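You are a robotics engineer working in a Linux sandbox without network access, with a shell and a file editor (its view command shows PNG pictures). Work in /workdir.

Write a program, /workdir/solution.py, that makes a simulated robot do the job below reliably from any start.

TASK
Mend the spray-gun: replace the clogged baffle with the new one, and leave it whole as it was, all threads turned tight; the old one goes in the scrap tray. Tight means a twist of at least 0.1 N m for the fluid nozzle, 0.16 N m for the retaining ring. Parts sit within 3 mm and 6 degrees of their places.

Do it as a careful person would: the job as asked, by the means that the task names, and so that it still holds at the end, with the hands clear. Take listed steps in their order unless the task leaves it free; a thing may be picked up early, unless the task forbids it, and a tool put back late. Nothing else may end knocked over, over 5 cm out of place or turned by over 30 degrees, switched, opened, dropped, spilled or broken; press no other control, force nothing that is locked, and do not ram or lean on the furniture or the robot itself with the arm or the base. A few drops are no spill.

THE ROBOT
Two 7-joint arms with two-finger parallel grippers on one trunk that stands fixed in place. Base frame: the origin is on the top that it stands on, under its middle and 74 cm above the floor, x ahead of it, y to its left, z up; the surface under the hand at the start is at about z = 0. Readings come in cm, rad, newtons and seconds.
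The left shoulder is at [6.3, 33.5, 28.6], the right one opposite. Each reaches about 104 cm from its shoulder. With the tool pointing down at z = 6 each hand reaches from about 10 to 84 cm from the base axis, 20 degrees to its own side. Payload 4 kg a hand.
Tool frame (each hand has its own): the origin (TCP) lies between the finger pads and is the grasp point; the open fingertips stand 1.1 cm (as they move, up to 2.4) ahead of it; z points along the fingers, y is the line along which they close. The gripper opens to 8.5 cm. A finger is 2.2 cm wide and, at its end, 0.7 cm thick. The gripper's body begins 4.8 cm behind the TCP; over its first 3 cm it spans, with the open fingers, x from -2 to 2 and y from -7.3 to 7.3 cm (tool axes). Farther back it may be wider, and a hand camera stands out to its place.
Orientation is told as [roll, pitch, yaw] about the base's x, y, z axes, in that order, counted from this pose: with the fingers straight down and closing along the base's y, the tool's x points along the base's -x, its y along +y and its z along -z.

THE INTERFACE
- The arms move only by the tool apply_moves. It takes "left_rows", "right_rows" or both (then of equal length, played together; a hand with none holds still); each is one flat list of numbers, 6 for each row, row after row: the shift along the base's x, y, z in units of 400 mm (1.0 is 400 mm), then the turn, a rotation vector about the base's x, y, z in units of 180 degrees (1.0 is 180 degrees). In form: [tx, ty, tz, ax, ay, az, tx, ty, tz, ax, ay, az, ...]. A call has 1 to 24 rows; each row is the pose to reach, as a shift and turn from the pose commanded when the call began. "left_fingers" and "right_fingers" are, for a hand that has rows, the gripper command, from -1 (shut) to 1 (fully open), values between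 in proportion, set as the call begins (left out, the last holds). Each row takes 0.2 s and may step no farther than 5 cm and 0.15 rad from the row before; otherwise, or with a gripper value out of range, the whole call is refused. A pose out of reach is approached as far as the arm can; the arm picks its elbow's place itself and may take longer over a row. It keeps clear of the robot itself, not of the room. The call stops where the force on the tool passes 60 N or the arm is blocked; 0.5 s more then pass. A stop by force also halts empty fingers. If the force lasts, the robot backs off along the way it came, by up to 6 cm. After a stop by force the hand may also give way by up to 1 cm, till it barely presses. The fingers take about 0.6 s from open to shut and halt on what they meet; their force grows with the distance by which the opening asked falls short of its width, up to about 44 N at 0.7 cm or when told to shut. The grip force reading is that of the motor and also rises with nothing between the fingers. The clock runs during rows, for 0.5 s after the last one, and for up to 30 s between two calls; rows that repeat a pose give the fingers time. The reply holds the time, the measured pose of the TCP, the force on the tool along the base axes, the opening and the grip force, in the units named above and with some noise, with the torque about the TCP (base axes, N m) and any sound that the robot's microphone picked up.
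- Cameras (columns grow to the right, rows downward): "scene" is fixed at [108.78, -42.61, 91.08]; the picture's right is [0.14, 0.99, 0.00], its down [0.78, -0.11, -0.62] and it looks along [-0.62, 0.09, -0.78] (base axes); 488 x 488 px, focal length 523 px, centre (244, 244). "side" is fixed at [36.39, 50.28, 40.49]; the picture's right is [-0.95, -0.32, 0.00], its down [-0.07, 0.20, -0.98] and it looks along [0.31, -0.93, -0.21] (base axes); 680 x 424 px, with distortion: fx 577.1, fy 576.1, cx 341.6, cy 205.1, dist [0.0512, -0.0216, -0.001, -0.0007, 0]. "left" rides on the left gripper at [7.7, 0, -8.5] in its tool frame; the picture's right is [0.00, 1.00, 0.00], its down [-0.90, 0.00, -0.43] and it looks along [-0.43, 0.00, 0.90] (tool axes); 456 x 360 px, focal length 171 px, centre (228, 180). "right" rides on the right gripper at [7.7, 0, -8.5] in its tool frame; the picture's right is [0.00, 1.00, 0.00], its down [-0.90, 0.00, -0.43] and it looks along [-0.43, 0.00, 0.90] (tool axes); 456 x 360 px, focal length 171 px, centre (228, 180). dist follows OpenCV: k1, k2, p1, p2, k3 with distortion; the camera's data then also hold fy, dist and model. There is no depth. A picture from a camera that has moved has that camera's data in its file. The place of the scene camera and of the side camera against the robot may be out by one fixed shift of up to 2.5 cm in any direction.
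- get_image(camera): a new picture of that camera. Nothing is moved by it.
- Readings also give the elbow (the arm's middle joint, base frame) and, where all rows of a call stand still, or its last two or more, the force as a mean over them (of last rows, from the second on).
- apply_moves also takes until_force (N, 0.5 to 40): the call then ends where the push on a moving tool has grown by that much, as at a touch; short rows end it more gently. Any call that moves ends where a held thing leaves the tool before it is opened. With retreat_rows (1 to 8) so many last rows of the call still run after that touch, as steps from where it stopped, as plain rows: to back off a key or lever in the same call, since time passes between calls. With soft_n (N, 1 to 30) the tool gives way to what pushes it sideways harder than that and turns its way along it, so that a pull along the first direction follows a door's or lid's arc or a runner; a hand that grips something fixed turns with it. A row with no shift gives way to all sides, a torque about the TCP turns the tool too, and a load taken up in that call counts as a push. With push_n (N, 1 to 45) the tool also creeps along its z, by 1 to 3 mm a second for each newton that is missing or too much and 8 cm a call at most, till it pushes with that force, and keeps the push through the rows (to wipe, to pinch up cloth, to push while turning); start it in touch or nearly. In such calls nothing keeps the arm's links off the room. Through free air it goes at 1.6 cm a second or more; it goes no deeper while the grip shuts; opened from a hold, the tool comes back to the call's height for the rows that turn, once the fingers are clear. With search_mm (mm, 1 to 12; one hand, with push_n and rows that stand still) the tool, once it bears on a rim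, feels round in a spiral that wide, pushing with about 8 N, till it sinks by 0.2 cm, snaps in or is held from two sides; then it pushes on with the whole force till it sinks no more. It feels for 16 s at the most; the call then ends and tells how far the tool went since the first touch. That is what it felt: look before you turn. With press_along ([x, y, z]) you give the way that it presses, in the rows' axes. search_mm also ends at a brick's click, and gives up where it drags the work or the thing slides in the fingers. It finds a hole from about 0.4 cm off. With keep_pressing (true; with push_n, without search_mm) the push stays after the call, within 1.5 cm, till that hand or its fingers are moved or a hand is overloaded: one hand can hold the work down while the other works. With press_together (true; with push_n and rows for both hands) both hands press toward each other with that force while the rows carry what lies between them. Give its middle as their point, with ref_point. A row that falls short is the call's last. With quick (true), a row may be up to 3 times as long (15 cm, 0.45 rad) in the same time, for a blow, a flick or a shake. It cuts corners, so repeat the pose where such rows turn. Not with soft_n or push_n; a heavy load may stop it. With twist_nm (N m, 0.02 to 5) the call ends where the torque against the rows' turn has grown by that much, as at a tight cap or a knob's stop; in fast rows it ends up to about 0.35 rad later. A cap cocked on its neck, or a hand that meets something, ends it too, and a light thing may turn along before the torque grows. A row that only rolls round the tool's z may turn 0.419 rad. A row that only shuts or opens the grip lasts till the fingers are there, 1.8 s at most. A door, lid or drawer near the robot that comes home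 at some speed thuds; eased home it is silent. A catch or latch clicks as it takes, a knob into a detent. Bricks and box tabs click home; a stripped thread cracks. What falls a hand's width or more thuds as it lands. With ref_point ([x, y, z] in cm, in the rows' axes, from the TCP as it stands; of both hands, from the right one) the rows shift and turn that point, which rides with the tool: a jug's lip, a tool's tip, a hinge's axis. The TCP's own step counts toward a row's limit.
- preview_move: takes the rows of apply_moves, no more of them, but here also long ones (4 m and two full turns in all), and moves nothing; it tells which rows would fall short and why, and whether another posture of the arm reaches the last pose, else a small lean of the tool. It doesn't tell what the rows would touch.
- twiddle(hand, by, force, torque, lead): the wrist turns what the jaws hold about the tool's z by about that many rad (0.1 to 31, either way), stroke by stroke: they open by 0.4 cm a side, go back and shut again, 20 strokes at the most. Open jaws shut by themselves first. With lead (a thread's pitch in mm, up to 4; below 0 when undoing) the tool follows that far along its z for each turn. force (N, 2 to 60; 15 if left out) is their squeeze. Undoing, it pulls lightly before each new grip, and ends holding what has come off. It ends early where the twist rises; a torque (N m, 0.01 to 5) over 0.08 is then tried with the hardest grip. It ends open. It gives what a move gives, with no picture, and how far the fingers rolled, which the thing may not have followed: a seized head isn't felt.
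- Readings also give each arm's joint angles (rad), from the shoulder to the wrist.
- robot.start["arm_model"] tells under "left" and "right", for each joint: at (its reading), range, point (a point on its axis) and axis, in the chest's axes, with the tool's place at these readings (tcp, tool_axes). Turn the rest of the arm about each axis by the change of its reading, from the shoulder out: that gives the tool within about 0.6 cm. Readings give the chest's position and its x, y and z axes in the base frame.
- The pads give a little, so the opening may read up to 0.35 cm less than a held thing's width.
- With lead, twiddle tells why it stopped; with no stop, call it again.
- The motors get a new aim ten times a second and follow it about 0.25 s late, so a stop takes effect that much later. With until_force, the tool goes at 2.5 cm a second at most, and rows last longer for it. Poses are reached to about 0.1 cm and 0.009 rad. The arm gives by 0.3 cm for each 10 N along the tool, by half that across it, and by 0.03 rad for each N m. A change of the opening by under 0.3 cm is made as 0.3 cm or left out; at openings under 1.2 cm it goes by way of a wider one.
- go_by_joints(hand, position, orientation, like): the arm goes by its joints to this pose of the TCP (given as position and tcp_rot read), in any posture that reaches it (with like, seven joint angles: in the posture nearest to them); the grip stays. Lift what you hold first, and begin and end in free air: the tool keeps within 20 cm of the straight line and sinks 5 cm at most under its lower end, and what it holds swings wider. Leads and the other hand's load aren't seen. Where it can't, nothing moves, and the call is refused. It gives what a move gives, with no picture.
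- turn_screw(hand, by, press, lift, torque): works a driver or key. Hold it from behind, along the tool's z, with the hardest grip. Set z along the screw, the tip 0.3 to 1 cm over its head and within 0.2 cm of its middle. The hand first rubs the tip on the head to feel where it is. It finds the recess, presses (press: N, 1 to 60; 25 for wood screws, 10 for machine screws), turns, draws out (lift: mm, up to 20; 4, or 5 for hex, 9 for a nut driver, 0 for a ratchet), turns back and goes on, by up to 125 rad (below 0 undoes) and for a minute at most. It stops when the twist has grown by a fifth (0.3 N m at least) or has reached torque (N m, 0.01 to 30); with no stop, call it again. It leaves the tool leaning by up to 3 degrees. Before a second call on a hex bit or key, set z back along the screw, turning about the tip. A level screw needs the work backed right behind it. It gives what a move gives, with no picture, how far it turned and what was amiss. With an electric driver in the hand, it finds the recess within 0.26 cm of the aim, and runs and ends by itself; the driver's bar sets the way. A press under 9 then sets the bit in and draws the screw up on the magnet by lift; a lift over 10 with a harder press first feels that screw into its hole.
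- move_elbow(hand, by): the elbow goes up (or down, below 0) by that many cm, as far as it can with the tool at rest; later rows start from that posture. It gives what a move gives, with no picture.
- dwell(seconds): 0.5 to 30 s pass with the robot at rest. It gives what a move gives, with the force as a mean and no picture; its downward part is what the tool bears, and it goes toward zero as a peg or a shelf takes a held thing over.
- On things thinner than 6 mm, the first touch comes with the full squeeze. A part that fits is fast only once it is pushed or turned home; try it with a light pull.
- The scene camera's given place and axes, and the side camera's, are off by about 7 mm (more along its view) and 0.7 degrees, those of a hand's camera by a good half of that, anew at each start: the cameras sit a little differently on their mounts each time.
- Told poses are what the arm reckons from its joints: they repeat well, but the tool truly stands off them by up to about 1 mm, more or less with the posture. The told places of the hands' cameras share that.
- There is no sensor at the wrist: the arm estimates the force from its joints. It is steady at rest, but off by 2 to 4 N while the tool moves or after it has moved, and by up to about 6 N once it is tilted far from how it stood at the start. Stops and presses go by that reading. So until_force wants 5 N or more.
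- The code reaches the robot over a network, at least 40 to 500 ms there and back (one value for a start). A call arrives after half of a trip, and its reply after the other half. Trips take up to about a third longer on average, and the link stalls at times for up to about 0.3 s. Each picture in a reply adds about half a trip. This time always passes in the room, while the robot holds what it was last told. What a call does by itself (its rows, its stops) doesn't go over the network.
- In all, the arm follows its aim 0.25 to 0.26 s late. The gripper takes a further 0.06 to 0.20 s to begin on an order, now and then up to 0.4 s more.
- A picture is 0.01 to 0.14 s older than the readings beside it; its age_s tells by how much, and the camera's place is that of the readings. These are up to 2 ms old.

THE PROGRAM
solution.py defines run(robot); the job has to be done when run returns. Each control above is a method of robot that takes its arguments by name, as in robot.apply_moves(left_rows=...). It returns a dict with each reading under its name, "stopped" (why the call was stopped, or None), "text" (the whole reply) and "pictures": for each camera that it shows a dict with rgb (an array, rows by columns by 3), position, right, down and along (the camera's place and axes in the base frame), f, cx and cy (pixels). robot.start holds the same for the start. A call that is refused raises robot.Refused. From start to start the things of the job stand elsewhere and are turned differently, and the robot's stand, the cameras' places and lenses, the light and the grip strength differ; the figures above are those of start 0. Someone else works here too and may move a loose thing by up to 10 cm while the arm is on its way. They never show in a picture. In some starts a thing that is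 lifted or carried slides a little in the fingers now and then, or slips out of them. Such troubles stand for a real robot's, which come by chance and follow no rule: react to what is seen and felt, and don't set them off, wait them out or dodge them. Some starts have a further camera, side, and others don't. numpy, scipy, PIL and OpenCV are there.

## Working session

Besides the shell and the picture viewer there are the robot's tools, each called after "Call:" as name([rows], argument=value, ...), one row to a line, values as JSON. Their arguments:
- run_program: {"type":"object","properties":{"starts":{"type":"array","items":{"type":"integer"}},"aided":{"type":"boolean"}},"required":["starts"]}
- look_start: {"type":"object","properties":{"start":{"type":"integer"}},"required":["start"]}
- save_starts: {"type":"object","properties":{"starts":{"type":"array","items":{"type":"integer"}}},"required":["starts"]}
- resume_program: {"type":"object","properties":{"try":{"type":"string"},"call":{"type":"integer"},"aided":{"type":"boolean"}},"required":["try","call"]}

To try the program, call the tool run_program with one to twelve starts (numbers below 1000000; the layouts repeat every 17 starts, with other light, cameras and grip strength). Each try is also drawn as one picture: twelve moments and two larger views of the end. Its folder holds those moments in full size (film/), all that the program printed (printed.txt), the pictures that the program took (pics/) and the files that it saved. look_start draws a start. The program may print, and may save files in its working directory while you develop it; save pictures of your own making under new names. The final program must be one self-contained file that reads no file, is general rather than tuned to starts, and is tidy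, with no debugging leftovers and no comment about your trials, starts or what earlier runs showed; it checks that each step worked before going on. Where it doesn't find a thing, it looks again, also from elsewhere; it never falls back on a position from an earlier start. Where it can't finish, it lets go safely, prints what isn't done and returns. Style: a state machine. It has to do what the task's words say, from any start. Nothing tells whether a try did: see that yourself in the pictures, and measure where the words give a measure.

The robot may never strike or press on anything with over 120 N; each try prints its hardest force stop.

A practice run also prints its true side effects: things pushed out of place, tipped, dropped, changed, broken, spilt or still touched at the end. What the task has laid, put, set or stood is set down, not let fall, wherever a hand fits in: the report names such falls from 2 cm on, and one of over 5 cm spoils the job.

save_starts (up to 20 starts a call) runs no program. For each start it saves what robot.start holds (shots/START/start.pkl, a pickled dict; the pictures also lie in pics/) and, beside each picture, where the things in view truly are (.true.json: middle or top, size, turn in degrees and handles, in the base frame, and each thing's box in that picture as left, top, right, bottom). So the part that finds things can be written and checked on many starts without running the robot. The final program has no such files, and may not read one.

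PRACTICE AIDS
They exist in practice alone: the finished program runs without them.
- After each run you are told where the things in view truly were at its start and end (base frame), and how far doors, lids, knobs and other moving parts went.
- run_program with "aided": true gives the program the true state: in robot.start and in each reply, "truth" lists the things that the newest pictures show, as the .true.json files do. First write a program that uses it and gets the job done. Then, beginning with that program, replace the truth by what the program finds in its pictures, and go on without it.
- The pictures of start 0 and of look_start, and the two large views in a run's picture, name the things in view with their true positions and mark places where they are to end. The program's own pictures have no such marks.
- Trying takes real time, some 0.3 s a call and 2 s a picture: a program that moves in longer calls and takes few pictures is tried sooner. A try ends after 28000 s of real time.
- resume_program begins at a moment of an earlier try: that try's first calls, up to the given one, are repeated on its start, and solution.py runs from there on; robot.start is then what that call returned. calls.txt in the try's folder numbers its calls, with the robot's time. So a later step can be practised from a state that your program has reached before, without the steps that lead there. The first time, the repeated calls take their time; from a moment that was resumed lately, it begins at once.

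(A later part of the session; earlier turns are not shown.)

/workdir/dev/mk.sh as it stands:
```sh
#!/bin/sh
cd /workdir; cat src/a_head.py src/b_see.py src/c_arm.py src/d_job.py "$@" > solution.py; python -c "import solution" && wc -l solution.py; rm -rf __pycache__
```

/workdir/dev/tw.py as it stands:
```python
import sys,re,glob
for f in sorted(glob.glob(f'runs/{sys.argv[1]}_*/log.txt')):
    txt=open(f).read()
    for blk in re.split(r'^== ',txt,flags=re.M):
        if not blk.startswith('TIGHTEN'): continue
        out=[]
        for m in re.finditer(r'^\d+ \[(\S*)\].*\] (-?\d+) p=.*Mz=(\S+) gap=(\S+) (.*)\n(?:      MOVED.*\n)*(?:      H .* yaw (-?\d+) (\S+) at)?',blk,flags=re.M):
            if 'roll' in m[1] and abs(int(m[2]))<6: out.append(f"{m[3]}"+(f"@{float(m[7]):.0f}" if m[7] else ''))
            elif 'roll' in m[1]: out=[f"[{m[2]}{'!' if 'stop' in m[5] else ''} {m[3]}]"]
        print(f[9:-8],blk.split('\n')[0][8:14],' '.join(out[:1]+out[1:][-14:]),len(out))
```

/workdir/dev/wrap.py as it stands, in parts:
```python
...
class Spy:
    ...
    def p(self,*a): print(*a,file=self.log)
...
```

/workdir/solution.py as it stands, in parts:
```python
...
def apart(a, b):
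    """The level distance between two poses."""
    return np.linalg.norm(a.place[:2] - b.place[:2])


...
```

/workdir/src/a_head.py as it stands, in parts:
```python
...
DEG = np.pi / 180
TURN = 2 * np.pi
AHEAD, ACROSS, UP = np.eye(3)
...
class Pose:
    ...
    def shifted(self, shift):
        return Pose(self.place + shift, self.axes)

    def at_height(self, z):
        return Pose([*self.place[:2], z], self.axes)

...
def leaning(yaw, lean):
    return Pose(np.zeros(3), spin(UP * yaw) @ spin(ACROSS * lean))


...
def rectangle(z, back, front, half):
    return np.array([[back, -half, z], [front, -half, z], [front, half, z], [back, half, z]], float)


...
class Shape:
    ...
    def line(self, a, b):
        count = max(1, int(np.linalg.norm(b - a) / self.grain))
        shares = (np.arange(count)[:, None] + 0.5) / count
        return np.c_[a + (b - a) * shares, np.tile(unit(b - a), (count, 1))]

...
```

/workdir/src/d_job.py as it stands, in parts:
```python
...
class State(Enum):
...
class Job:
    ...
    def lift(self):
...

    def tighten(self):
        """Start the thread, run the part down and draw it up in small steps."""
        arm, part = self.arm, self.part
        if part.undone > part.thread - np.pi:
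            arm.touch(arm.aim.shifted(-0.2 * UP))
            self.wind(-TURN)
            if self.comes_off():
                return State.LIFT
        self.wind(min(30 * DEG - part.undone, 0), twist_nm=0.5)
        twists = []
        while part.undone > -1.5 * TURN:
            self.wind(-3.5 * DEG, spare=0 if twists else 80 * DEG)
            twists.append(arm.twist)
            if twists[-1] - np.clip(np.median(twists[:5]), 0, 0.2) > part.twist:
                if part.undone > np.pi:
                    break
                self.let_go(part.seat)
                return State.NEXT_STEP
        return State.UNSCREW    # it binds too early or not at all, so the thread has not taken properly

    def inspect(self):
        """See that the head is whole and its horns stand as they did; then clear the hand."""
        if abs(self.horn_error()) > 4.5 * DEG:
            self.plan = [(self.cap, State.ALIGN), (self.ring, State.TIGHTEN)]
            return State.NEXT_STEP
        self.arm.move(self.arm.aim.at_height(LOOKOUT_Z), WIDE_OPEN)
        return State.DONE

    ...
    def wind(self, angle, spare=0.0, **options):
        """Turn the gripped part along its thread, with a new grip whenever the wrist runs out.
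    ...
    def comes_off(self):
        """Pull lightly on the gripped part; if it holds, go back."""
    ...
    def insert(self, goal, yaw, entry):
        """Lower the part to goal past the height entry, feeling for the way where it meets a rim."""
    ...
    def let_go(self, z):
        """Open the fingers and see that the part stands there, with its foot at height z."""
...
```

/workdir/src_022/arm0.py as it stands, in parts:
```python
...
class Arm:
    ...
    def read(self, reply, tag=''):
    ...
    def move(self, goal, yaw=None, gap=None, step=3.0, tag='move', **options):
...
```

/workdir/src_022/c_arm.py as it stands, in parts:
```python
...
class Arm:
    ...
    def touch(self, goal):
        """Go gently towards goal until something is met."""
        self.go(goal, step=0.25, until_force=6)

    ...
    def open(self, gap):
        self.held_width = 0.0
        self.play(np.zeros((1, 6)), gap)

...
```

```bash
cd /workdir && paste /tmp/a.txt /tmp/b.txt
```

```text
022_start105	023_start105
073 yaw  -136.2 tcp [ 54.  -37.2  22.6]	073 yaw  -135.5 tcp [ 54.1 -37.2  22.6]
075 yaw  -136.1 tcp [ 54.1 -37.1  18.1]	076 yaw  -134.5 tcp [ 54.2 -37.1  18.1]
082 yaw  -120.0 tcp [ 60.5 -50.   16.2]	083 yaw  -120.4 tcp [ 60.5 -50.1  16.1]
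087 yaw  -120.0 tcp [ 60.5 -50.    4.2]	088 yaw  -119.9 tcp [ 60.6 -50.    4.2]
093 yaw    43.8 tcp [ 54.  -37.2  22.1]	094 yaw    44.3 tcp [ 54.1 -37.2  22.1]
095 yaw    43.4 tcp [ 54.1 -37.2  17.6]	096 yaw    44.3 tcp [ 54.1 -37.1  17.6]
132 yaw   164.6 tcp [ 37.2 -27.    9. ]	131 yaw   179.7 tcp [ 37.1 -27.5   9. ]
136 yaw   164.6 tcp [ 39.6 -27.5   5.6]	135 yaw   179.7 tcp [ 39.7 -27.5   5.6]
140 yaw  -135.1 tcp [ 54.1 -37.1  21.1]	140 yaw  -135.3 tcp [ 54.1 -37.2  21.1]
142 yaw  -135.0 tcp [ 54.1 -37.2  16.6]	142 yaw  -135.3 tcp [ 54.1 -37.1  16.5]
149 yaw   165.2 tcp [ 72.4 -53.2  14. ]	149 yaw   165.1 tcp [ 72.4 -53.2  13.9]
151 yaw   164.7 tcp [ 72.3 -53.3   7.5]	151 yaw   165.1 tcp [ 72.4 -53.3   7.5]
156 yaw   164.7 tcp [ 72.4 -53.3   4.1]	155 yaw   164.5 tcp [ 72.4 -53.3   4.1]
160 yaw  -132.2 tcp [ 72.5 -37.1   8. ]	160 yaw  -132.2 tcp [ 72.6 -37.2   8.1]
162 yaw  -132.2 tcp [ 72.5 -37.1   3.5]	162 yaw  -132.2 tcp [ 72.6 -37.1   3.6]
169 yaw  -135.1 tcp [ 52.3 -38.9  18.8]	168 yaw  -135.2 tcp [ 52.4 -38.8  18.8]
173 yaw  -135.0 tcp [ 54.1 -37.2  16.5]	173 yaw  -135.2 tcp [ 54.1 -37.2  16.5]
178 yaw   164.2 tcp [ 39.5 -27.6  10. ]	177 yaw   179.5 tcp [ 39.6 -27.6  10. ]
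180 yaw   165.2 tcp [ 39.5 -27.6   5.5]	179 yaw  -177.5 tcp [ 39.7 -27.6   5.5]
185 yaw  -135.1 tcp [ 52.3 -38.9  21.8]	186 yaw  -135.3 tcp [ 52.4 -39.   21.7]
189 yaw  -135.2 tcp [ 54.1 -37.2  18.1]	190 yaw  -135.4 tcp [ 54.3 -37.1  18. ]
191 yaw  -135.2 tcp [ 54.1 -37.1  22.5]	192 yaw  -134.2 tcp [ 54.1 -37.2  22.6]
194 yaw  -135.2 tcp [ 54.1 -37.1  18. ]	194 yaw  -136.2 tcp [ 54.1 -37.2  18. ]
268 yaw    68.8 tcp [ 54.2 -37.1  17.6]	246 yaw    77.5 tcp [ 54.  -37.2  17.5]
272 yaw  -119.6 tcp [ 60.6 -50.    8.7]	251 yaw  -119.5 tcp [ 60.6 -50.1   8.7]
275 yaw  -119.3 tcp [ 60.6 -49.9   4.2]	254 yaw  -120.0 tcp [ 60.6 -50.1   4.2]
280 yaw  -134.9 tcp [ 52.3 -38.9  22.7]	259 yaw  -135.2 tcp [ 52.3 -39.   22.7]
```

```bash
cd /workdir && cat > dev/over.py <<'E'


def prepare(job,spy):
    def tighten():
        arm, part = job.arm, job.part
        spy.p('== TIGHTEN',part.name)
        if part.undone > part.thread - np.pi:
            arm.touch(arm.aim.shifted(-0.2 * UP))
            job.wind(-TURN)
            if job.comes_off():
                return State.LIFT
        job.wind(min(30 * DEG - part.undone, 0), twist_nm=0.5)
        for i in range(48):
            job.wind(-3.5 * DEG, spare=0 if i else 170 * DEG)
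        job.let_go(part.seat)
        return State.NEXT_STEP
    job.tighten=tighten
E
dev/mk.sh dev/wrap.py dev/over.py; grep -il crack runs/*/printed.txt runs/*/log.txt | head; python dev/tw.py 021 | cut -c1-220; python dev/tw.py 020 | cut -c1-220
```

```text
1474 solution.py
start29 fluid  [60 -0.08] -0.01@-20 -0.04@-23 0.04@-27 0.0@-30 0.04@-34 0.03@-37 -0.01@-40 0.03@-44 0.05@-48 0.15@-51 0.17@-54 0.25@-57 0.27@-60 0.36@-63 15
start29 retain [60 -0.2] 0.0@-146 -0.05@-150 0.1@-153 0.04@-156 0.06@-160 0.14@-164 0.21@-167 0.19@-170 0.24@-174 0.76@-176 11
start31 fluid  [60 -0.16] -0.13@163 0.02@159 -0.12@156 -0.22@152 0.01@148 -0.05@145 0.04@141 -0.03@138 0.22@135 0.07@131 0.13@128 0.13@124 0.22@121 0.36@119 15
start31 retain [60 0.07] 0.01@-148 0.03@-151 0.11@-154 0.16@-158 -0.02@-162 0.28@-165 0.17@-168 0.17@-172 0.31@-175 0.56@-178 11
start32 fluid  [60 0.1] 0.03@155 0.15@152 0.11@148 0.2@145 0.13@142 0.2@138 0.3@134 0.24@131 0.43@128 0.28@125 0.36@122 0.4@119 0.35@116 0.48@113 17
start32 retain [60 0.13] 0.17@74 0.04@71 0.21@67 0.23@64 0.43@60 0.51@57 0.58@53 0.48@50 1.08@49 10
start34 fluid  [60 -0.15] -0.12@146 -0.1@142 -0.08@139 -0.09@135 -0.05@132 0.0@128 0.09@125 0.1@122 0.1@119 0.06@116 0.13@113 0.31@110 0.25@108 0.35@105 19
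start34 retain [60 -0.13] -0.13@-145 -0.13@-149 -0.12@-152 -0.11@-155 0.0@-159 0.14@-162 0.17@-166 0.25@-169 0.24@-173 0.12@-176 0.48@-176 12
start38 fluid  [60 -0.06] -0.09@157 -0.05@153 -0.04@150 -0.07@147 -0.15@143 -0.01@140 -0.09@136 0.05@133 0.07@130 0.13@126 0.12@123 0.07@120 0.21@117 0.39@114 16
start38 retain [60 -0.1] -0.09@149 -0.07@145 0.09@142 0.06@138 0.14@135 0.17@131 0.19@128 0.15@125 0.56@122 10
start39 fluid  [60 -0.05] -0.17@160 0.1@157 0.08@153 0.05@150 0.02@147 0.04@143 0.16@140 0.09@136 0.17@133 0.37@131 0.19@127 0.19@124 0.32@120 0.43@117 15
start39 retain [60 -0.07] 0.08@58 0.32@54 0.27@51 0.23@47 0.17@44 0.12@41 0.18@37 0.12@33 0.59@32 0.57@32 0.48@32 0.36@32 0.38@32 0.73@32 15
start41 fluid  [60 -0.06] -0.08@152 -0.04@148 0.06@144 0.03@141 -0.01@138 0.04@134 0.05@131 0.08@127 0.08@124 0.16@121 0.18@119 0.3@116 0.31@113 0.38@112 18
start41 retain [60 0.02] 0.05@90 0.04@86 0.07@83 0.04@79 0.03@76 0.18@73 0.14@69 0.2@66 0.2@62 0.29@62 0.47@62 0.76@62 13
start44 fluid  [60 -0.1] -0.06@163 -0.15@160 -0.05@156 0.11@153 -0.02@149 -0.12@146 -0.14@142 -0.09@139 0.11@135 0.1@132 0.13@129 -0.08@126 0.25@124 0.45@121 15
start44 retain [60 -0.2] -0.24@-178 -0.07@179 -0.11@175 -0.08@172 -0.15@168 -0.17@165 0.02@161 0.19@159 0.19@158 0.34@154 0.66@152 12
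start29 fluid  [60 -0.02] 0.03@160 0.0@157 -0.03@153 -0.01@150 -0.04@147 0.05@143 0.0@140 0.05@136 0.1@133 0.05@129 0.14@126 0.16@123 0.15@120 0.39@117 16
start34 fluid  [60 -0.26] -0.18@148 -0.11@145 -0.19@141 -0.13@138 -0.08@134 -0.13@131 0.0@128 0.07@124 0.12@121 0.18@118 0.3@115 0.23@112 0.29@109 0.43@107 19
start38 fluid  [60 -0.06] 0.02@-18 -0.11@-21 -0.12@-25 -0.06@-28 -0.1@-32 -0.14@-35 -0.06@-38 -0.05@-42 0.09@-45 0.13@-48 0.2@-51 0.3@-53 0.43@-56 14
start38 retain [60 -0.1] -0.05@-9 0.12@-13 0.05@-16 0.02@-20 0.13@-23 0.19@-27 0.27@-30 0.28@-33 0.61@-34 10
start39 fluid  [60 0.01] 0.06@160 0.08@157 0.03@153 0.1@150 0.17@146 0.18@143 0.13@139 0.08@136 0.18@132 0.24@129 0.27@126 0.28@123 0.34@120 0.43@117 16
start39 retain [60 -0.11] -0.04@-145 -0.03@-148 0.0@-151 0.05@-155 0.22@-158 0.19@-162 0.14@-165 0.44@-169 0.46@-172 10
start40 fluid  [60 -0.12] -0.06@161 0.05@157 0.04@154 0.02@150 0.07@147 -0.1@143 -0.03@140 0.09@136 0.12@133 0.12@130 0.25@126 0.21@123 0.42@120 14
start40 retain [60 0.01] 0.02@-147 0.15@-151 -0.02@-154 0.06@-158 0.38@-161 0.21@-165 0.33@-168 0.42@-172 0.3@-175 0.63@-178 11
start41 fluid  [60 -0.09] -0.07@160 -0.06@157 -0.05@153 -0.08@150 -0.08@146 -0.05@143 0.02@139 0.15@136 0.1@133 0.12@130 0.13@127 0.34@124 13
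start41 retain [60 0.04] 0.06@-146 0.11@-150 0.15@-153 0.13@-157 0.25@-160 0.16@-163 0.3@-167 0.36@-170 0.33@-174 0.74@-174 11
start42 fluid  [60 0.02] 0.07@155 0.06@151 0.12@148 0.07@144 0.1@141 0.01@137 0.08@134 0.06@131 0.13@127 0.22@124 0.24@121 0.37@118 0.39@115 0.48@112 17
start42 retain [60 0.09] -0.02@-145 0.06@-149 0.12@-153 0.06@-156 0.17@-159 0.26@-163 0.24@-166 0.39@-170 0.3@-173 0.81@-175 11
start43 fluid  [60 -0.02] -0.13@-139 -0.13@-142 0.03@-146 -0.05@-150 0.1@-153 0.01@-156 0.0@-160 0.15@-163 0.3@-166 0.21@-169 0.17@-172 0.25@-175 0.55@-177 14
start43 retain [60 -0.12] -0.08@-145 -0.03@-149 0.14@-153 0.08@-156 0.08@-159 0.0@-163 0.12@-166 0.25@-169 0.22@-173 0.31@-177 0.57@-177 12
```

Call:
run_program(starts=[105,106,46,47,48,49,50,51], aided=true)

```text
start 105: the program ran to its end; ended at 642 s after 363 calls; force stops 0; side effects: none; picture: runs/024_start105/film.png
truly, at the start (base frame, cm): new baffle middle [72.6, -37.0, 1.7], turned -102.0 degrees; air cap middle [54.1, -37.1, 16.8], turned 135.0 degrees; retaining ring middle [54.1, -37.1, 14.7], turned 135.0 degrees; gun scrap top [72.4, -53.1, 1.6], turned 67.0 degrees; leaflet middle [32.8, -53.9, 13.3], turned 136.0 degrees; clamped spray gun middle [51.2, -34.2, 7.7], turned 135.0 degrees; spray gun work board middle [55.5, -33.6, 1.3], turned 135.0 degrees
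truly, at the end (base frame, cm): new baffle middle [54.1, -37.1, 14.7], turned -107.0 degrees; air cap middle [54.2, -37.2, 16.8], turned 135.0 degrees; retaining ring middle [54.2, -37.2, 14.7], turned 122.0 degrees; clogged baffle middle [72.4, -53.3, 2.1], turned 75.0 degrees; gun scrap top [72.4, -53.1, 1.6], turned 67.0 degrees; clamped spray gun middle [51.3, -34.2, 7.7], turned 135.0 degrees; spray gun work board middle [55.6, -33.6, 1.3], turned 135.0 degrees; leaflet middle [32.8, -53.9, 13.3], turned 136.0 degrees; scrap tray middle [72.4, -53.1, 2.5], turned 67.0 degrees
Done: the new baffle is in, both threads are tight and the old baffle is in the tray.
fin0 sur4 | uns30 par45 | par61 | uns77 res100 | scr117 | mou136 | mou152 | | mou251 | mou266 | ali274 | | ins354 real 1617
{'new baffl': ([54.1, -37.1, 14.7], -107.0, 0), 'fluid noz': ([54.2, -37.2, 15.4], 99.0, 0), 'clogged b': ([72.4, -53.3, 2.1], 75.0, 0)}

start 106: the program ran to its end; ended at 675 s after 362 calls; force stops 0; side effects: none; picture: runs/024_start106/film.png
truly, at the start (base frame, cm): new baffle middle [64.4, -45.4, 1.7], turned -156.0 degrees; air cap middle [54.1, -37.1, 16.8], turned 135.0 degrees; retaining ring middle [54.1, -37.1, 14.7], turned 135.0 degrees; gun scrap top [74.1, -51.0, 1.6], turned -143.0 degrees; leaflet middle [36.7, -55.7, 13.3], turned 132.0 degrees; clamped spray gun middle [51.2, -34.2, 7.7], turned 135.0 degrees
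truly, at the end (base frame, cm): new baffle middle [54.2, -37.0, 14.7], turned -161.0 degrees; air cap middle [54.3, -37.0, 16.8], turned 136.0 degrees; retaining ring middle [54.3, -37.1, 14.7], turned 123.0 degrees; clogged baffle middle [74.3, -51.1, 2.1], turned -150.0 degrees; gun scrap top [74.2, -51.0, 1.6], turned -143.0 degrees; clamped spray gun middle [51.4, -34.2, 7.7], turned 135.0 degrees; spray gun work board middle [55.6, -33.6, 1.3], turned 135.0 degrees; leaflet middle [36.7, -55.7, 13.3], turned 132.0 degrees; scrap tray middle [74.2, -51.0, 2.5], turned -143.0 degrees
Done: the new baffle is in, both threads are tight and the old baffle is in the tray.
fin0 sur4 | uns29 par44 | par60 | uns77 res100 | scr117 | mou135 | mou151 | | mou250 | mou265 | ali273 | | ins353 real 1615
{'new baffl': ([54.2, -37.0, 14.7], -161.0, 0), 'fluid noz': ([54.3, -37.1, 15.4], 105.0, 0), 'clogged b': ([74.3, -51.1, 2.1], -150.0, 0)}

start 46: the program ran to its end; ended at 672 s after 384 calls; force stops 0; side effects: none; picture: runs/024_start46/film.png
truly, at the start (base frame, cm): new baffle middle [70.5, -34.3, 1.7], turned 120.0 degrees; air cap middle [54.1, -37.1, 16.8], turned 135.0 degrees; retaining ring middle [54.1, -37.1, 14.7], turned 135.0 degrees; gun scrap top [62.0, -50.3, 1.6], turned 150.0 degrees; leaflet middle [34.7, -60.7, 13.3], turned 127.0 degrees
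truly, at the end (base frame, cm): new baffle middle [54.1, -37.1, 14.7], turned 133.0 degrees; air cap middle [54.2, -37.0, 16.8], turned 135.0 degrees; retaining ring middle [54.1, -37.1, 14.7], turned 122.0 degrees; clogged baffle middle [62.2, -50.4, 2.1], turned 150.0 degrees; gun scrap top [62.0, -50.3, 1.6], turned 150.0 degrees; clamped spray gun middle [51.2, -34.1, 7.7], turned 135.0 degrees; spray gun work board middle [55.5, -33.6, 1.3], turned 135.0 degrees; scrap tray middle [62.0, -50.3, 2.5], turned 150.0 degrees; leaflet middle [34.7, -60.7, 13.3], turned 127.0 degrees
Done: the new baffle is in, both threads are tight and the old baffle is in the tray.
fin0 sur4 | uns32 par47 | par63 | uns80 res103 | scr120 | sea134 exa144 mou154 | mou170 | | mou272 | mou287 | ali295 | | ins376 real 1537
{'new baffl': ([54.1, -37.1, 14.7], 133.0, 0), 'fluid noz': ([54.1, -37.1, 15.4], 103.0, 0), 'clogged b': ([62.2, -50.4, 2.1], 150.0, 0)}

start 47: the program ran to its end; ended at 715 s after 360 calls; force stops 0; side effects: none; picture: runs/024_start47/film.png
truly, at the start (base frame, cm): new baffle middle [56.1, -48.0, 1.7], turned -136.0 degrees; air cap middle [54.1, -37.1, 16.8], turned 135.0 degrees; retaining ring middle [54.1, -37.1, 14.7], turned 135.0 degrees; gun scrap top [72.7, -48.1, 1.6], turned 151.0 degrees; leaflet middle [37.5, -57.7, 13.3], turned 141.0 degrees; clamped spray gun middle [51.2, -34.2, 7.7], turned 135.0 degrees
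truly, at the end (base frame, cm): new baffle middle [54.1, -37.1, 14.7], turned -120.0 degrees; air cap middle [54.2, -37.2, 16.8], turned 136.0 degrees; retaining ring middle [54.2, -37.1, 14.7], turned 107.0 degrees; clogged baffle middle [72.9, -48.1, 2.1], turned 150.0 degrees; gun scrap top [72.7, -48.1, 1.6], turned 151.0 degrees; clamped spray gun middle [51.3, -34.2, 7.7], turned 135.0 degrees; spray gun work board middle [55.6, -33.6, 1.3], turned 135.0 degrees; leaflet middle [37.5, -57.7, 13.3], turned 141.0 degrees; scrap tray middle [72.7, -48.1, 2.5], turned 151.0 degrees
Done: the new baffle is in, both threads are tight and the old baffle is in the tray.
fin0 sur4 | uns30 par45 | par61 | uns77 res100 | scr117 | mou135 | mou151 | | mou249 | mou264 | ali272 | | ins352 real 1732
{'new baffl': ([54.1, -37.1, 14.7], -120.0, 0), 'fluid noz': ([54.2, -37.1, 15.4], 98.0, 0), 'clogged b': ([72.9, -48.1, 2.1], 150.0, 0)}

start 48: the program ran to its end; ended at 809 s after 414 calls; force stops 0; side effects: none; picture: runs/024_start48/film.png
truly, at the start (base frame, cm): new baffle middle [78.2, -51.2, 1.7], turned 108.0 degrees; air cap middle [57.6, -40.6, 16.8], turned 135.0 degrees; retaining ring middle [57.6, -40.6, 14.7], turned 135.0 degrees; gun scrap top [67.3, -54.7, 1.6], turned -130.0 degrees; leaflet middle [37.2, -58.7, 13.3], turned 131.0 degrees; clamped spray gun middle [54.7, -37.7, 7.7], turned 135.0 degrees; spray gun work board middle [59.1, -37.1, 1.3], turned 135.0 degrees; scrap tray middle [67.3, -54.7, 2.5], turned -130.0 degrees
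truly, at the end (base frame, cm): new baffle middle [57.8, -40.6, 14.7], turned 115.0 degrees; air cap middle [57.7, -40.7, 16.8], turned 134.0 degrees; retaining ring middle [57.8, -40.6, 14.7], turned 123.0 degrees; clogged baffle middle [67.5, -55.0, 2.1], turned 56.0 degrees; gun scrap top [67.4, -54.7, 1.6], turned -130.0 degrees; clamped spray gun middle [54.9, -37.7, 7.7], turned 135.0 degrees; spray gun work board middle [59.1, -37.1, 1.3], turned 135.0 degrees; scrap tray middle [67.4, -54.7, 2.5], turned -130.0 degrees; leaflet middle [37.2, -58.7, 13.3], turned 131.0 degrees
Done: the new baffle is in, both threads are tight and the old baffle is in the tray.
fin0 sur4 | uns32 par47 | par63 | uns79 res102 | scr119 | par138 sea146 exa158 mou173 | mou190 | | mou302 | mou317 | ali325 | | ins406 real 1719
{'new baffl': ([57.8, -40.6, 14.7], 115.0, 0), 'fluid noz': ([57.8, -40.6, 15.4], 99.0, 0), 'clogged b': ([67.5, -55.0, 2.1], 56.0, 0)}

start 49: the program ran to its end; ended at 731 s after 362 calls; force stops 0; side effects: none; picture: runs/024_start49/film.png
truly, at the start (base frame, cm): new baffle middle [64.9, -31.8, 1.7], turned 54.0 degrees; air cap middle [54.1, -37.1, 16.8], turned 135.0 degrees; retaining ring middle [54.1, -37.1, 14.7], turned 135.0 degrees; gun scrap top [72.1, -47.7, 1.6], turned -73.0 degrees; leaflet middle [32.3, -55.2, 13.3], turned 132.0 degrees; clamped spray gun middle [51.2, -34.2, 7.7], turned 135.0 degrees
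truly, at the end (base frame, cm): new baffle middle [54.3, -37.0, 14.7], turned 41.0 degrees; air cap middle [54.3, -36.9, 16.8], turned 132.0 degrees; retaining ring middle [54.2, -37.0, 14.7], turned 123.0 degrees; clogged baffle middle [72.3, -47.6, 2.1], turned 105.0 degrees; gun scrap top [72.1, -47.6, 1.6], turned -73.0 degrees; clamped spray gun middle [51.3, -34.0, 7.7], turned 135.0 degrees; spray gun work board middle [55.6, -33.5, 1.3], turned 135.0 degrees; leaflet middle [32.3, -55.2, 13.3], turned 132.0 degrees; scrap tray middle [72.1, -47.6, 2.5], turned -73.0 degrees
Done: the new baffle is in, both threads are tight and the old baffle is in the tray.
fin0 sur4 | uns29 par44 | par60 | uns76 res99 | scr116 | mou135 | mou151 | | mou249 | mou264 | ali272 | | ins353 real 1732
{'new baffl': ([54.3, -37.0, 14.7], 41.0, 0), 'fluid noz': ([54.2, -37.0, 15.4], 97.0, 0), 'clogged b': ([72.3, -47.6, 2.1], 105.0, 0)}

start 50: the program ran to its end; ended at 746 s after 387 calls; force stops 0; side effects: none; picture: runs/024_start50/film.png
truly, at the start (base frame, cm): new baffle middle [72.9, -35.7, 1.7], turned 64.0 degrees; air cap middle [54.1, -37.1, 16.8], turned 135.0 degrees; retaining ring middle [54.1, -37.1, 14.7], turned 135.0 degrees; gun scrap top [70.2, -53.0, 1.6], turned 46.0 degrees; leaflet middle [37.6, -61.6, 13.3], turned 125.0 degrees
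truly, at the end (base frame, cm): new baffle middle [53.9, -37.2, 14.7], turned 43.0 degrees; air cap middle [53.9, -37.2, 16.8], turned 133.0 degrees; retaining ring middle [54.0, -37.2, 14.7], turned 123.0 degrees; clogged baffle middle [70.4, -53.1, 2.1], turned 45.0 degrees; gun scrap top [70.2, -53.0, 1.6], turned 46.0 degrees; clamped spray gun middle [51.1, -34.3, 7.7], turned 134.0 degrees; spray gun work board middle [55.5, -33.6, 1.3], turned 135.0 degrees; leaflet middle [37.6, -61.6, 13.3], turned 125.0 degrees; scrap tray middle [70.2, -53.0, 2.5], turned 46.0 degrees
Done: the new baffle is in, both threads are tight and the old baffle is in the tray.
fin0 sur4 | uns32 par47 | par63 | uns79 res102 | scr119 | mou137 | mou153 | | mou252 sea253 exa264 mou275 | mou290 | ali298 | | ins378 real 1703
{'new baffl': ([53.9, -37.2, 14.7], 43.0, 0), 'fluid noz': ([54.0, -37.2, 15.4], 103.0, 0), 'clogged b': ([70.4, -53.1, 2.1], 45.0, 0)}

start 51: the program ran to its end; ended at 706 s after 377 calls; force stops 0; side effects: none; picture: runs/024_start51/film.png
truly, at the start (base frame, cm): new baffle middle [66.9, -32.8, 1.7], turned -32.0 degrees; air cap middle [54.1, -37.1, 16.8], turned 135.0 degrees; retaining ring middle [54.1, -37.1, 14.7], turned 135.0 degrees; gun scrap top [70.3, -51.6, 1.6], turned 164.0 degrees; leaflet middle [41.7, -63.9, 13.3], turned 135.0 degrees; clamped spray gun middle [51.2, -34.2, 7.7], turned 135.0 degrees; spray gun work board middle [55.5, -33.6, 1.3], turned 135.0 degrees
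truly, at the end (base frame, cm): new baffle middle [54.2, -37.1, 14.7], turned 47.0 degrees; air cap middle [54.2, -37.1, 16.8], turned 134.0 degrees; retaining ring middle [54.2, -37.0, 14.7], turned 123.0 degrees; clogged baffle middle [70.5, -51.6, 2.1], turned 165.0 degrees; gun scrap top [70.3, -51.6, 1.6], turned 164.0 degrees; clamped spray gun middle [51.3, -34.1, 7.7], turned 135.0 degrees; spray gun work board middle [55.6, -33.5, 1.3], turned 135.0 degrees; scrap tray middle [70.3, -51.6, 2.5], turned 164.0 degrees; leaflet middle [41.7, -63.9, 13.3], turned 135.0 degrees
Done: the new baffle is in, both threads are tight and the old baffle is in the tray.
fin0 sur4 | uns30 par45 | par61 | uns77 res100 | scr117 | sea131 exa141 mou152 | mou168 | | mou266 | mou281 | ali289 | | ins369 real 1625
{'new baffl': ([54.2, -37.1, 14.7], 47.0, 0), 'fluid noz': ([54.2, -37.0, 15.4], 107.0, 0), 'clogged b': ([70.5, -51.6, 2.1], 165.0, 0)}
```

```bash
cd /workdir && grep -il crack runs/024*/log.txt; cat > dev/tw2.py <<'E'
import sys,re,glob,numpy as np
import cv2
def series(pat):
    for f in sorted(glob.glob(f'runs/{pat}_*/log.txt')):
        txt=open(f).read()
        for blk in re.split(r'^== ',txt,flags=re.M):
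            if not blk.startswith('TIGHTEN'): continue
            out=[]
            for m in re.finditer(r'^\d+ \[(\S*)\].*\] (-?\d+) p=.*Mz=(\S+) gap=(\S+) (.*)\n(?:      MOVED.*\n)*(?:      H .* yaw (-?\d+) (\S+) at)?',blk,flags=re.M):
                if 'roll' in m[1] and abs(int(m[2]))<6: out.append((float(m[3]),float(m[4]),float(m[7]) if m[7] else np.nan))
                elif 'roll' in m[1] and len(out)<3: out=[]
            if out: yield f[5:-8],blk.split('\n')[0][8:13],np.array(out)
if __name__=='__main__':
    S=list(series(sys.argv[1])); W,H=400,200
    img=np.full((H*((len(S)+3)//4),W*4,3),255,np.uint8)
    for k,(n,p,a) in enumerate(S):
        t=img[k//4*H:k//4*H+H,k%4*W:k%4*W+W]; x=np.arange(len(a))*8+8
        for v in (0,.33,.66,1): cv2.line(t,(0,int(150-v*130)),(W,int(150-v*130)),(200,200,200))
        for y,c in ((150-a[:,0]*130,(0,0,255)),(150-(a[:,1]-a[0,1])*300,(255,0,0)),(150+np.nan_to_num(((a[:,2]-a[0,2]+180)%360-180))*1.5,(0,160,0))):
            cv2.polylines(t,[np.c_[x,y].astype(np.int32)],False,c,1,cv2.LINE_AA)
        cv2.putText(t,n+' '+p,(4,14),0,.45,(0,0,0)); cv2.rectangle(t,(0,0),(W-1,H-1),(0,0,0))
    cv2.imwrite('view/tw.png',img)
E
python dev/tw2.py 024
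```

```text
(no output)
```

View /workdir/view/tw.png

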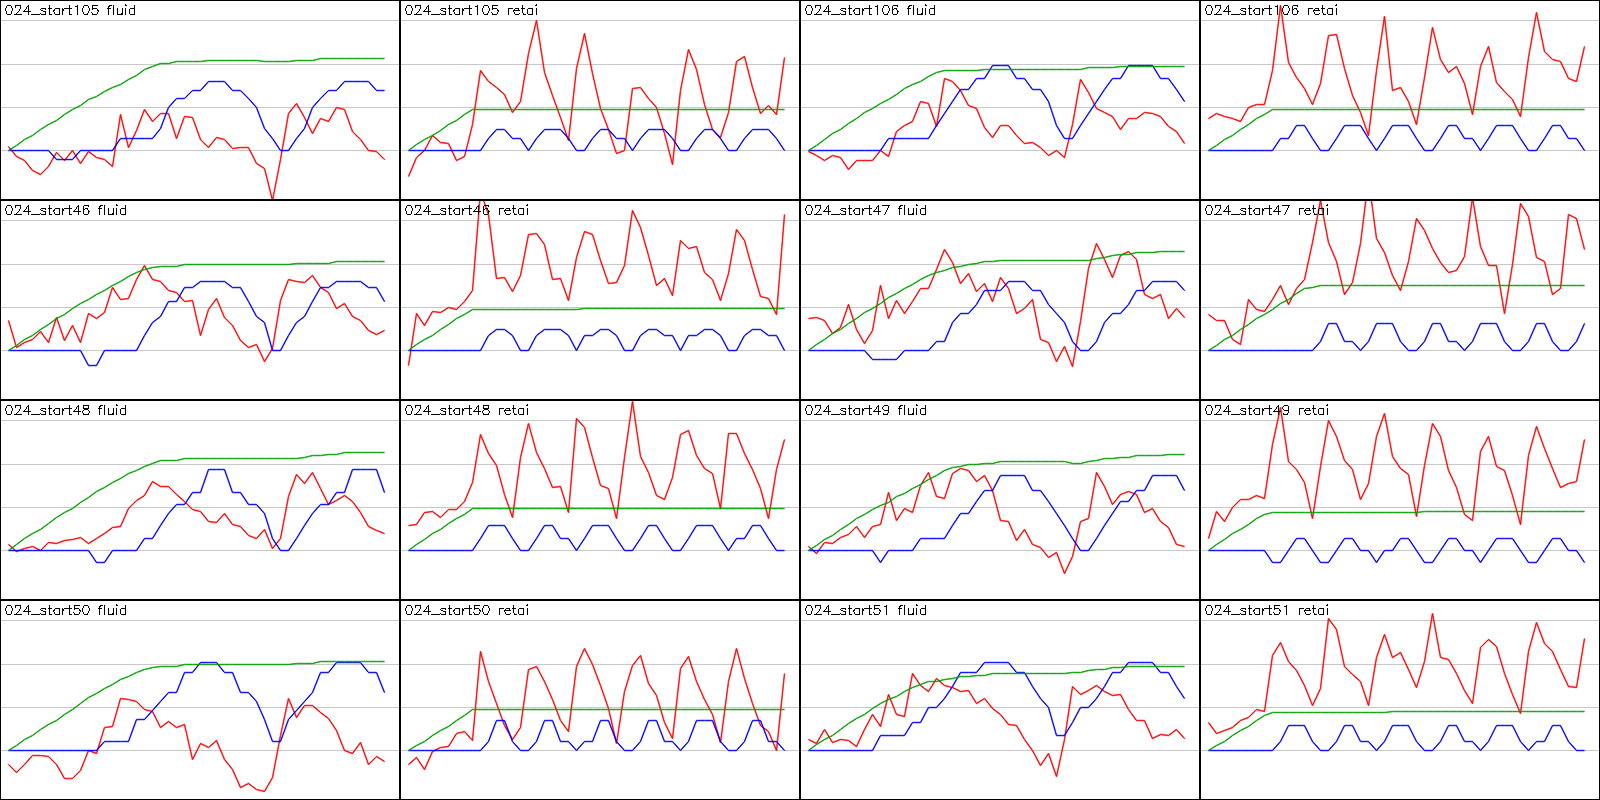

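```bash
cd /workdir && cat > /tmp/ev.py <<'E'
import sys; sys.path.insert(0,'dev')
from tw2 import *
def rel(a): return -((a[:,2]-a[0,2]+180)%360-180)
print('long series: step at which rule fires, and how far part is from where it stalls in first pass')
for n,p,a in series('024'):
    th=0.33 if p=='fluid' else 0.45; r=rel(a); stall=r[26]
    res=[]
    for need in (1,2,3):
        for i in range(len(a)):
            t=a[:i+1,0]; g=a[:i+1,1]
            if np.sum(t-np.clip(np.median(t[:5]),0,.2)>th)>=need or (need>1 and np.ptp(g)>0.12): break
        res.append(f'{need}: step {i} short {stall-r[i]:.0f} dgap {np.ptp(g):.2f}')
    print(n,p,*res,sep=' | ')
print('ring: largest two readings over baseline before the stop'); v=[]
for n,p,a in series('0[12]?'):
    if p=='retai' and not np.isnan(a[:,2]).any() and len(a)>6:
        r=rel(a); pre=a[r<r[-1]-2.5,0]-np.clip(np.median(a[:5,0]),0,.2)
        if len(pre)>2: v.append(np.sort(pre)[-2:])
v=np.array(v); print(len(v),np.sort(v[:,1])[-6:].round(2),np.sort(v[:,0])[-6:].round(2))
g=[np.ptp(a[:8,1]) for n,p,a in series('0[12]?') if len(a)>8]; print('gap range in first 8 steps',np.sort(g)[-8:].round(2))
E
python /tmp/ev.py
```

```text
long series: step at which rule fires, and how far part is from where it stalls in first pass
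024_start105 | fluid | 1: step 36 short 0 dgap 0.26 | 2: step 20 short 2 dgap 0.17 | 3: step 20 short 2 dgap 0.17
024_start105 | retai | 1: step 9 short 0 dgap 0.00 | 2: step 10 short 0 dgap 0.04 | 3: step 11 short 0 dgap 0.07
024_start106 | fluid | 1: step 14 short 8 dgap 0.04 | 2: step 15 short 5 dgap 0.04 | 3: step 17 short 1 dgap 0.12
024_start106 | retai | 1: step 9 short 0 dgap 0.04 | 2: step 10 short 0 dgap 0.04 | 3: step 15 short 0 dgap 0.08
024_start46 | fluid | 1: step 13 short 14 dgap 0.05 | 2: step 16 short 5 dgap 0.05 | 3: step 17 short 3 dgap 0.10
024_start46 | retai | 1: step 9 short 1 dgap 0.00 | 2: step 10 short 1 dgap 0.05 | 3: step 15 short 1 dgap 0.07
024_start47 | fluid | 1: step 16 short 8 dgap 0.06 | 2: step 17 short 7 dgap 0.06 | 3: step 18 short 5 dgap 0.12
024_start47 | retai | 1: step 13 short 1 dgap 0.00 | 2: step 14 short 0 dgap 0.03 | 3: step 15 short 0 dgap 0.09
024_start48 | fluid | 1: step 16 short 8 dgap 0.04 | 2: step 17 short 5 dgap 0.08 | 3: step 18 short 3 dgap 0.08
024_start48 | retai | 1: step 9 short 0 dgap 0.04 | 2: step 10 short 0 dgap 0.08 | 3: step 14 short 0 dgap 0.08
024_start49 | fluid | 1: step 10 short 27 dgap 0.04 | 2: step 14 short 15 dgap 0.08 | 3: step 15 short 12 dgap 0.08
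024_start49 | retai | 1: step 8 short 0 dgap 0.04 | 2: step 9 short 0 dgap 0.04 | 3: step 10 short 0 dgap 0.04
024_start50 | fluid | 1: step 14 short 10 dgap 0.03 | 2: step 15 short 8 dgap 0.03 | 3: step 16 short 5 dgap 0.10
024_start50 | retai | 1: step 9 short 0 dgap 0.00 | 2: step 10 short 0 dgap 0.03 | 3: step 15 short 0 dgap 0.10
024_start51 | fluid | 1: step 10 short 17 dgap 0.05 | 2: step 13 short 9 dgap 0.09 | 3: step 14 short 7 dgap 0.09
024_start51 | retai | 1: step 8 short 1 dgap 0.00 | 2: step 9 short 1 dgap 0.03 | 3: step 10 short 1 dgap 0.08
ring: largest two readings over baseline before the stop
50 [0.33 0.33 0.34 0.36 0.38 0.44] [0.25 0.27 0.27 0.29 0.31 0.32]
gap range in first 8 steps [0.04 0.04 0.04 0.04 0.04 0.05 0.05 0.05]
```

```bash
cd /workdir && python - <<'E'
p='src/d_job.py'; s=open(p).read()
old=s[s.index('    def tighten(self):'):s.index('    def inspect(self):')]
new='''    def tighten(self):
        """Start the thread, run the part down and draw it up in small steps.

        It is tight once the torque has read high three times, or its flats prise the fingers apart.
        """
        arm, part = self.arm, self.part
        if part.undone > part.thread - np.pi:
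            arm.touch(arm.aim.shifted(-0.2 * UP))
            self.wind(-TURN)
            if self.comes_off():
                return State.LIFT
        self.wind(min(30 * DEG - part.undone, 0), twist_nm=0.5)
        twists, gaps = [], []
        while part.undone > -1.5 * TURN:
            self.wind(-3.5 * DEG, spare=0 if twists else 80 * DEG)
            twists.append(arm.twist)
            gaps.append(arm.gap)
            high = np.array(twists) > np.clip(np.median(twists[:5]), 0, 0.2) + part.twist
            if high.sum() >= 3 or arm.gap > min(gaps) + 0.125:
                if part.undone > np.pi:
                    break
                self.let_go(part.seat)
                return State.NEXT_STEP
        return State.UNSCREW    # it binds too early or not at all, so the thread has not taken properly

'''
open(p,'w').write(s.replace(old,new))
E
dev/mk.sh && python dev/smoke.py 2>&1 | tail -3; cat dev/drop.py dev/c1.py; for r in runs/0*/log.txt; do d=$(dirname $r); if ! grep -q "def prepare" $d/solution.py || [[ $d == runs/024* ]]; then echo -n "$(basename $d): "; grep "^== SEARCH" $r | cut -c11- | tr '\n' ','; echo; fi; done | awk -F': ' '{n++; if($2!="")print} END{print n" runs"}'
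```

```text
1353 solution.py
Done: the new baffle is in, both threads are tight and the old baffle is in the tray.


# ---- development only: lets parts fall so that the recovery can be practised
def prepare(job,spy):
    rng=np.random.default_rng(int(np.asarray(spy.start['pictures']['scene']['rgb'],np.int64).sum()))
    todo=[(getattr(job,k),ph) for k,ph in (CASES[i] for i in rng.choice(len(CASES),COUNT,replace=False))]
    lift=job.lift; cg=job.choose_grip
    def choose(part):
        global LEANS
        if (part,'side') in todo and not part.mounted:
            L=LEANS; LEANS=L[:1]
            try: return cg(part)
            except Stuck: pass
            finally: LEANS=L
        return cg(part)
    job.choose_grip=choose
    def w():
        part,arm=job.part,job.arm
        phase=next((ph for p,ph in todo if p is part and (ph in('gun','home'))==part.mounted),None)
        if not phase: return lift()
        todo.remove((part,phase)); spy.p('   DROP',part.name,phase); print('DROP',part.name[:9],phase,spy.n,end='; ')
        if phase=='home':
            arm.go(arm.aim.shifted(rng.uniform(1.5,3)*UP),step=0.4,until_force=12)
        elif phase=='gun':
            lift(); a=rng.uniform(0,TURN); arm.move(arm.aim.shifted([1.7*np.cos(a),1.7*np.sin(a),0.5]))
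        else:
            lift(); arm.move(arm.aim.shifted(1.5*UP)@Pose([0.8*(part is job.nozzle),0,0]))
            yaw=arm.aim.yaw; at=(arm.aim@job.hold).carry(part.shape.middle)
            H={l:leaning(yaw,l*DEG).shifted(at)@Pose(1.8*UP) for l in (55,40,20,0)}
            with suppress(Stuck): arm.move(H[job.roomiest({l:(-abs(l)/15,h) for l,h in H.items()})])
        arm.play(np.zeros((2,6)),8.0); arm.move(arm.aim.shifted(5*UP)); arm.play(np.zeros((1,6)),0.0)
    job.lift=w
CASES=[(k,'side') for k in('ring','cap','new','new','ring')]+[('nozzle','board'),('old','gun')]+[(k,'home') for k in('cap','nozzle','ring')]; COUNT=3
010_start0: new baffle,
010_start1: new baffle,
010_start14: air cap,
010_start6: air cap,
010_start7: air cap,
010_start9: air cap,
015_start9: air cap,
016_start1: air cap,retaining ring,
016_start11: fluid nozzle,
016_start12: fluid nozzle,
016_start6: fluid nozzle,
016_start7: air cap,
019_start37: air cap,air cap,
024_start46: new baffle,
024_start48: new baffle,
024_start50: air cap,
024_start51: new baffle,
57 runs
```

```bash
cd /workdir && for r in 019_start37 024_start50 016_start7 015_start9; do echo "--- $r"; grep -B9 -A1 "^== SEARCH" runs/$r/log.txt | cut -c1-250; done
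```

```text
--- 019_start37
   SIGHT fluid nozzle True score 1.60 [ 54.19 -37.08  15.39] yaw 170.6 tilt 0 tint [ 0.16  0.34  0.45 -0.05  0.33] true [54.2, -37.2, 15.4] yaw 110.0 tilt 0
== NEXT_STEP fluid nozzle
== GRIP air cap
210 [grip/travel/move] t=489.1 d=[0.   0.   5.88] -0 p=[54.13, -37.23, 23.55] e=[ 0.  -0.1 77.6] F=[1.8, -2.1, -0.6] Mz=-0.07 gap=3.23 q7=-1.358
211 [grip/travel/move] t=494.5 d=[  6.32 -12.75  -0.02] 164 p=[60.49, -49.94, 23.48] e=[   0.3   -0.1 -118.4] F=[-0.7, 0.0, 0.5] Mz=-0.11 gap=4.25 q7=1.401
212 [grip/travel/descend] t=501.2 d=[ -0.01   0.01 -14.69] -0 p=[60.48, -49.9, 8.79] e=[   0.2   -0.1 -118.3] F=[0.1, -0.5, 2.1] Mz=-0.05 gap=4.25 q7=1.415
      MOVED air cap [60.5, -49.9, 2.9] 151.0 -> [56.7, -46.2, 2.9] 153.0 tilt 0
213 pic 40 right
   SIGHT air cap False score 0.00 [ 60.59 -50.24   2.81] yaw 150.7 tilt 0 tint [ 0.01  0.    0.   -0.    0.  ] true [56.7, -46.2, 2.9] yaw 153.0 tilt 0
== SEARCH air cap
214 [search/open] t=502.8 d=[0. 0. 0.] 0 p=[60.5, -49.91, 8.84] e=[   0.3   -0.1 -118.4] F=[0.2, -0.5, 2.1] Mz=-0.05 gap=4.25 q7=1.415
--
237 [park/travel/descend] t=583.7 d=[-0.    0.   -6.79] -0 p=[60.22, -50.47, 16.76] e=[  -0.1   20.  -120.1] F=[-0.1, -1.7, 1.0] Mz=-0.07 gap=2.69 q7=1.62
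      H air cap [ 0.04 -0.04 -1.96] tilt 0 yaw -91 149.0 at [60.5, -49.9] [13.2, 16.5]
238 pic 48 right
   HOLD mid [ 0.14  0.02 -2.1 ] lean -20 yaw -90.1 score 1.78
239 [park/set_down/descend] t=589.7 d=[ -0.01   0.05 -10.7 ] -0 p=[60.12, -50.4, 5.95] e=[  -0.1   19.9 -120. ] F=[0.9, -1.1, 3.1] Mz=0.14 gap=2.69 q7=1.691
      H air cap [ 0.09 -0.01 -1.93] tilt 0 yaw -91 149.0 at [60.4, -49.9] [2.4, 5.7]
240 [park/set_down/touch] t=592.2 d=[ 0.01 -0.   -1.97] -0 p=[60.17, -50.45, 4.73] e=[  -0.1   19.9 -120. ] F=[-1.0, -1.1, -0.2] Mz=0.0 gap=2.69 q7=1.696 stopped in row 8 (right hand): the force on the tool changed by as much as was asked; the 
      H air cap [ 0.02  0.01 -1.94] tilt 0 yaw -91 149.0 at [60.5, -49.9] [1.2, 4.5]
241 [park/set_down/let_go/open] t=593.6 d=[0. 0. 0.] 0 p=[60.18, -50.44, 4.72] e=[  -0.1   19.9 -120. ] F=[-0.9, -1.0, -0.4] Mz=-0.02 gap=4.28 q7=1.696
== SEARCH air cap
242 [search/open] t=594.6 d=[0. 0. 0.] 0 p=[60.18, -50.45, 4.72] e=[  -0.1   19.9 -120. ] F=[-0.9, -1.1, -0.4] Mz=-0.02 gap=4.28 q7=1.696
--- 024_start50
250 pic 41 right
   SIGHT air cap True score 1.75 [ 53.19 -18.82   2.82] yaw 134.5 tilt 0 tint [-0.38  0.08  0.02  0.65  0.24] true [53.2, -18.8, 2.9] yaw 135.0 tilt 0
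251 [grip/close] t=507.2 d=[0. 0. 0.] 0 p=[53.22, -18.78, 4.33] e=[   0.3    0.1 -134.4] F=[-1.6, -0.7, 1.8] Mz=-0.21 gap=2.69 sw=15 q7=0.187
== LIFT air cap
252 [lift] t=509.2 d=[0.   0.   2.03] 0 p=[53.15, -18.75, 6.39] e=[   0.3    0.1 -134.4] F=[-1.2, 0.6, -0.3] Mz=-0.12 gap=2.69 sw=15 q7=0.201
      H air cap [-0.07 -0.01 -1.49] tilt 0 yaw -91 135.0 at [53.2, -18.7] [3.3, 6.6]
== MOUNT air cap
253 [mount/travel/move] t=510.7 d=[ 0.    0.   17.15] -0 p=[53.18, -18.74, 17.18] e=[   0.1    0.2 -134.5] F=[-1.7, -0.1, 1.6] Mz=-0.14 gap=0.0 sw=15 q7=0.272 stopped in row 4 (right hand): the held thing left the tool; the commanded pose is now the
      H air cap [  0.08  -0.4  -14.28] tilt 0 yaw -86 140.0 at [52.9, -18.5] [1.2, 4.5]
== SEARCH air cap
254 [search/open] t=512.0 d=[0. 0. 0.] 0 p=[53.2, -18.77, 17.16] e=[   0.     0.1 -134.5] F=[-0.8, -0.2, 1.3] Mz=-0.2 gap=4.29 sw=15 q7=0.274
--- 016_start7
213 pic 39 right
   SIGHT air cap True score 1.75 [ 59.69 -25.17   2.81] yaw 133.3 tilt 0 tint [0.1  0.15 0.   0.57 0.28] true [59.6, -24.9, 2.9] yaw 135.0 tilt 0
214 [grip/close] t=459.7 d=[0. 0. 0.] 0 p=[59.62, -25.19, 4.29] e=[   0.4    0.2 -135.8] F=[2.4, -0.9, 3.2] Mz=0.2 gap=2.67 q7=0.771
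== LIFT air cap
215 [lift] t=461.6 d=[0.   0.   1.99] -0 p=[59.6, -25.18, 6.34] e=[   0.4    0.2 -135.8] F=[1.4, 0.5, 0.7] Mz=-0.01 gap=2.67 q7=0.764
      H air cap [-0.19 -0.21 -1.44] tilt 0 yaw -89 135.0 at [59.6, -24.9] [3.2, 6.5]
== MOUNT air cap
216 [mount/travel/move] t=463.5 d=[ 0.   0.  17.2] -0 p=[59.64, -25.24, 22.04] e=[   0.1    0.  -135.8] F=[0.8, 1.3, 0.2] Mz=0.02 gap=0.0 q7=0.733 heard: thud stopped in row 6 (right hand): the held thing left the tool; the commanded pose is now the
      H air cap [ -0.05   3.44 -19.15] tilt 0 yaw -86 138.0 at [62.1, -27.7] [1.2, 4.5]
== SEARCH air cap
217 [search/open] t=464.9 d=[0. 0. 0.] 0 p=[59.65, -25.24, 22.01] e=[   0.1    0.  -135.8] F=[0.8, 1.4, 0.3] Mz=0.03 gap=4.24 q7=0.733
--- 015_start9
== NEXT_STEP fluid nozzle
== GRIP air cap
370 [grip/travel/move] t=588.7 d=[0.   0.   5.97] 0 p=[53.95, -37.38, 23.72] e=[-0.1 -0.3 85.1] F=[-0.2, -1.5, 0.4] Mz=-0.04 gap=3.24 q7=-2.321
371 [grip/travel/move] t=593.4 d=[14.8   3.1  -0.07] 141 p=[68.75, -34.22, 23.54] e=[   0.1    0.2 -133.9] F=[2.0, -1.6, 0.8] Mz=0.08 gap=4.24 q7=0.358
372 [grip/travel/move] t=595.1 d=[  0.01  -0.01 -14.71] -0 p=[68.75, -34.27, 8.89] e=[   0.1    0.1 -134.1] F=[2.4, -1.9, 1.2] Mz=0.04 gap=4.24 q7=0.223
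      MOVED air cap [68.8, -34.2, 2.9] 135.0 -> [68.5, -37.3, 2.9] 134.0 tilt 1
373 pic 42 right
      MOVED air cap [68.5, -37.3, 2.9] 134.0 -> [68.1, -40.3, 2.9] 123.0 tilt 0
   SIGHT air cap False score 0.02 [ 68.89 -34.98   2.81] yaw 107.4 tilt 0 tint [0.   0.01 0.   0.   0.06] true [68.1, -40.3, 2.9] yaw 123.0 tilt 0
== SEARCH air cap
374 [search/open] t=596.4 d=[0. 0. 0.] 0 p=[68.75, -34.26, 8.88] e=[   0.     0.1 -134.1] F=[2.2, -2.1, 1.3] Mz=0.05 gap=4.24 q7=0.223
```

```bash
cd /workdir && python - <<'E'
p='dev/drop.py'; s=open(p).read()
s=s.replace("arm.move(arm.aim.shifted([1.7*np.cos(a),1.7*np.sin(a),0.5]))","d=rng.uniform(0.8,3); arm.move(arm.aim.shifted([d*np.cos(a),d*np.sin(a),0]).at_height(23.5))")
s=s.replace("        else:\n            lift(); arm.move(arm.aim.shifted(1.5*UP)","        elif phase=='high':\n            lift(); arm.move(arm.aim.shifted(rng.uniform(5,12)*UP)@leaning(0,rng.uniform(-15,15)*DEG))\n        else:\n            lift(); arm.move(arm.aim.shifted(1.5*UP)")
open(p,'w').write(s)
E
echo "CASES=[('cap','gun'),('cap','high')]; COUNT=2" > dev/c2.py; dev/mk.sh dev/wrap.py dev/drop.py dev/c2.py
```

```text
1497 solution.py
```

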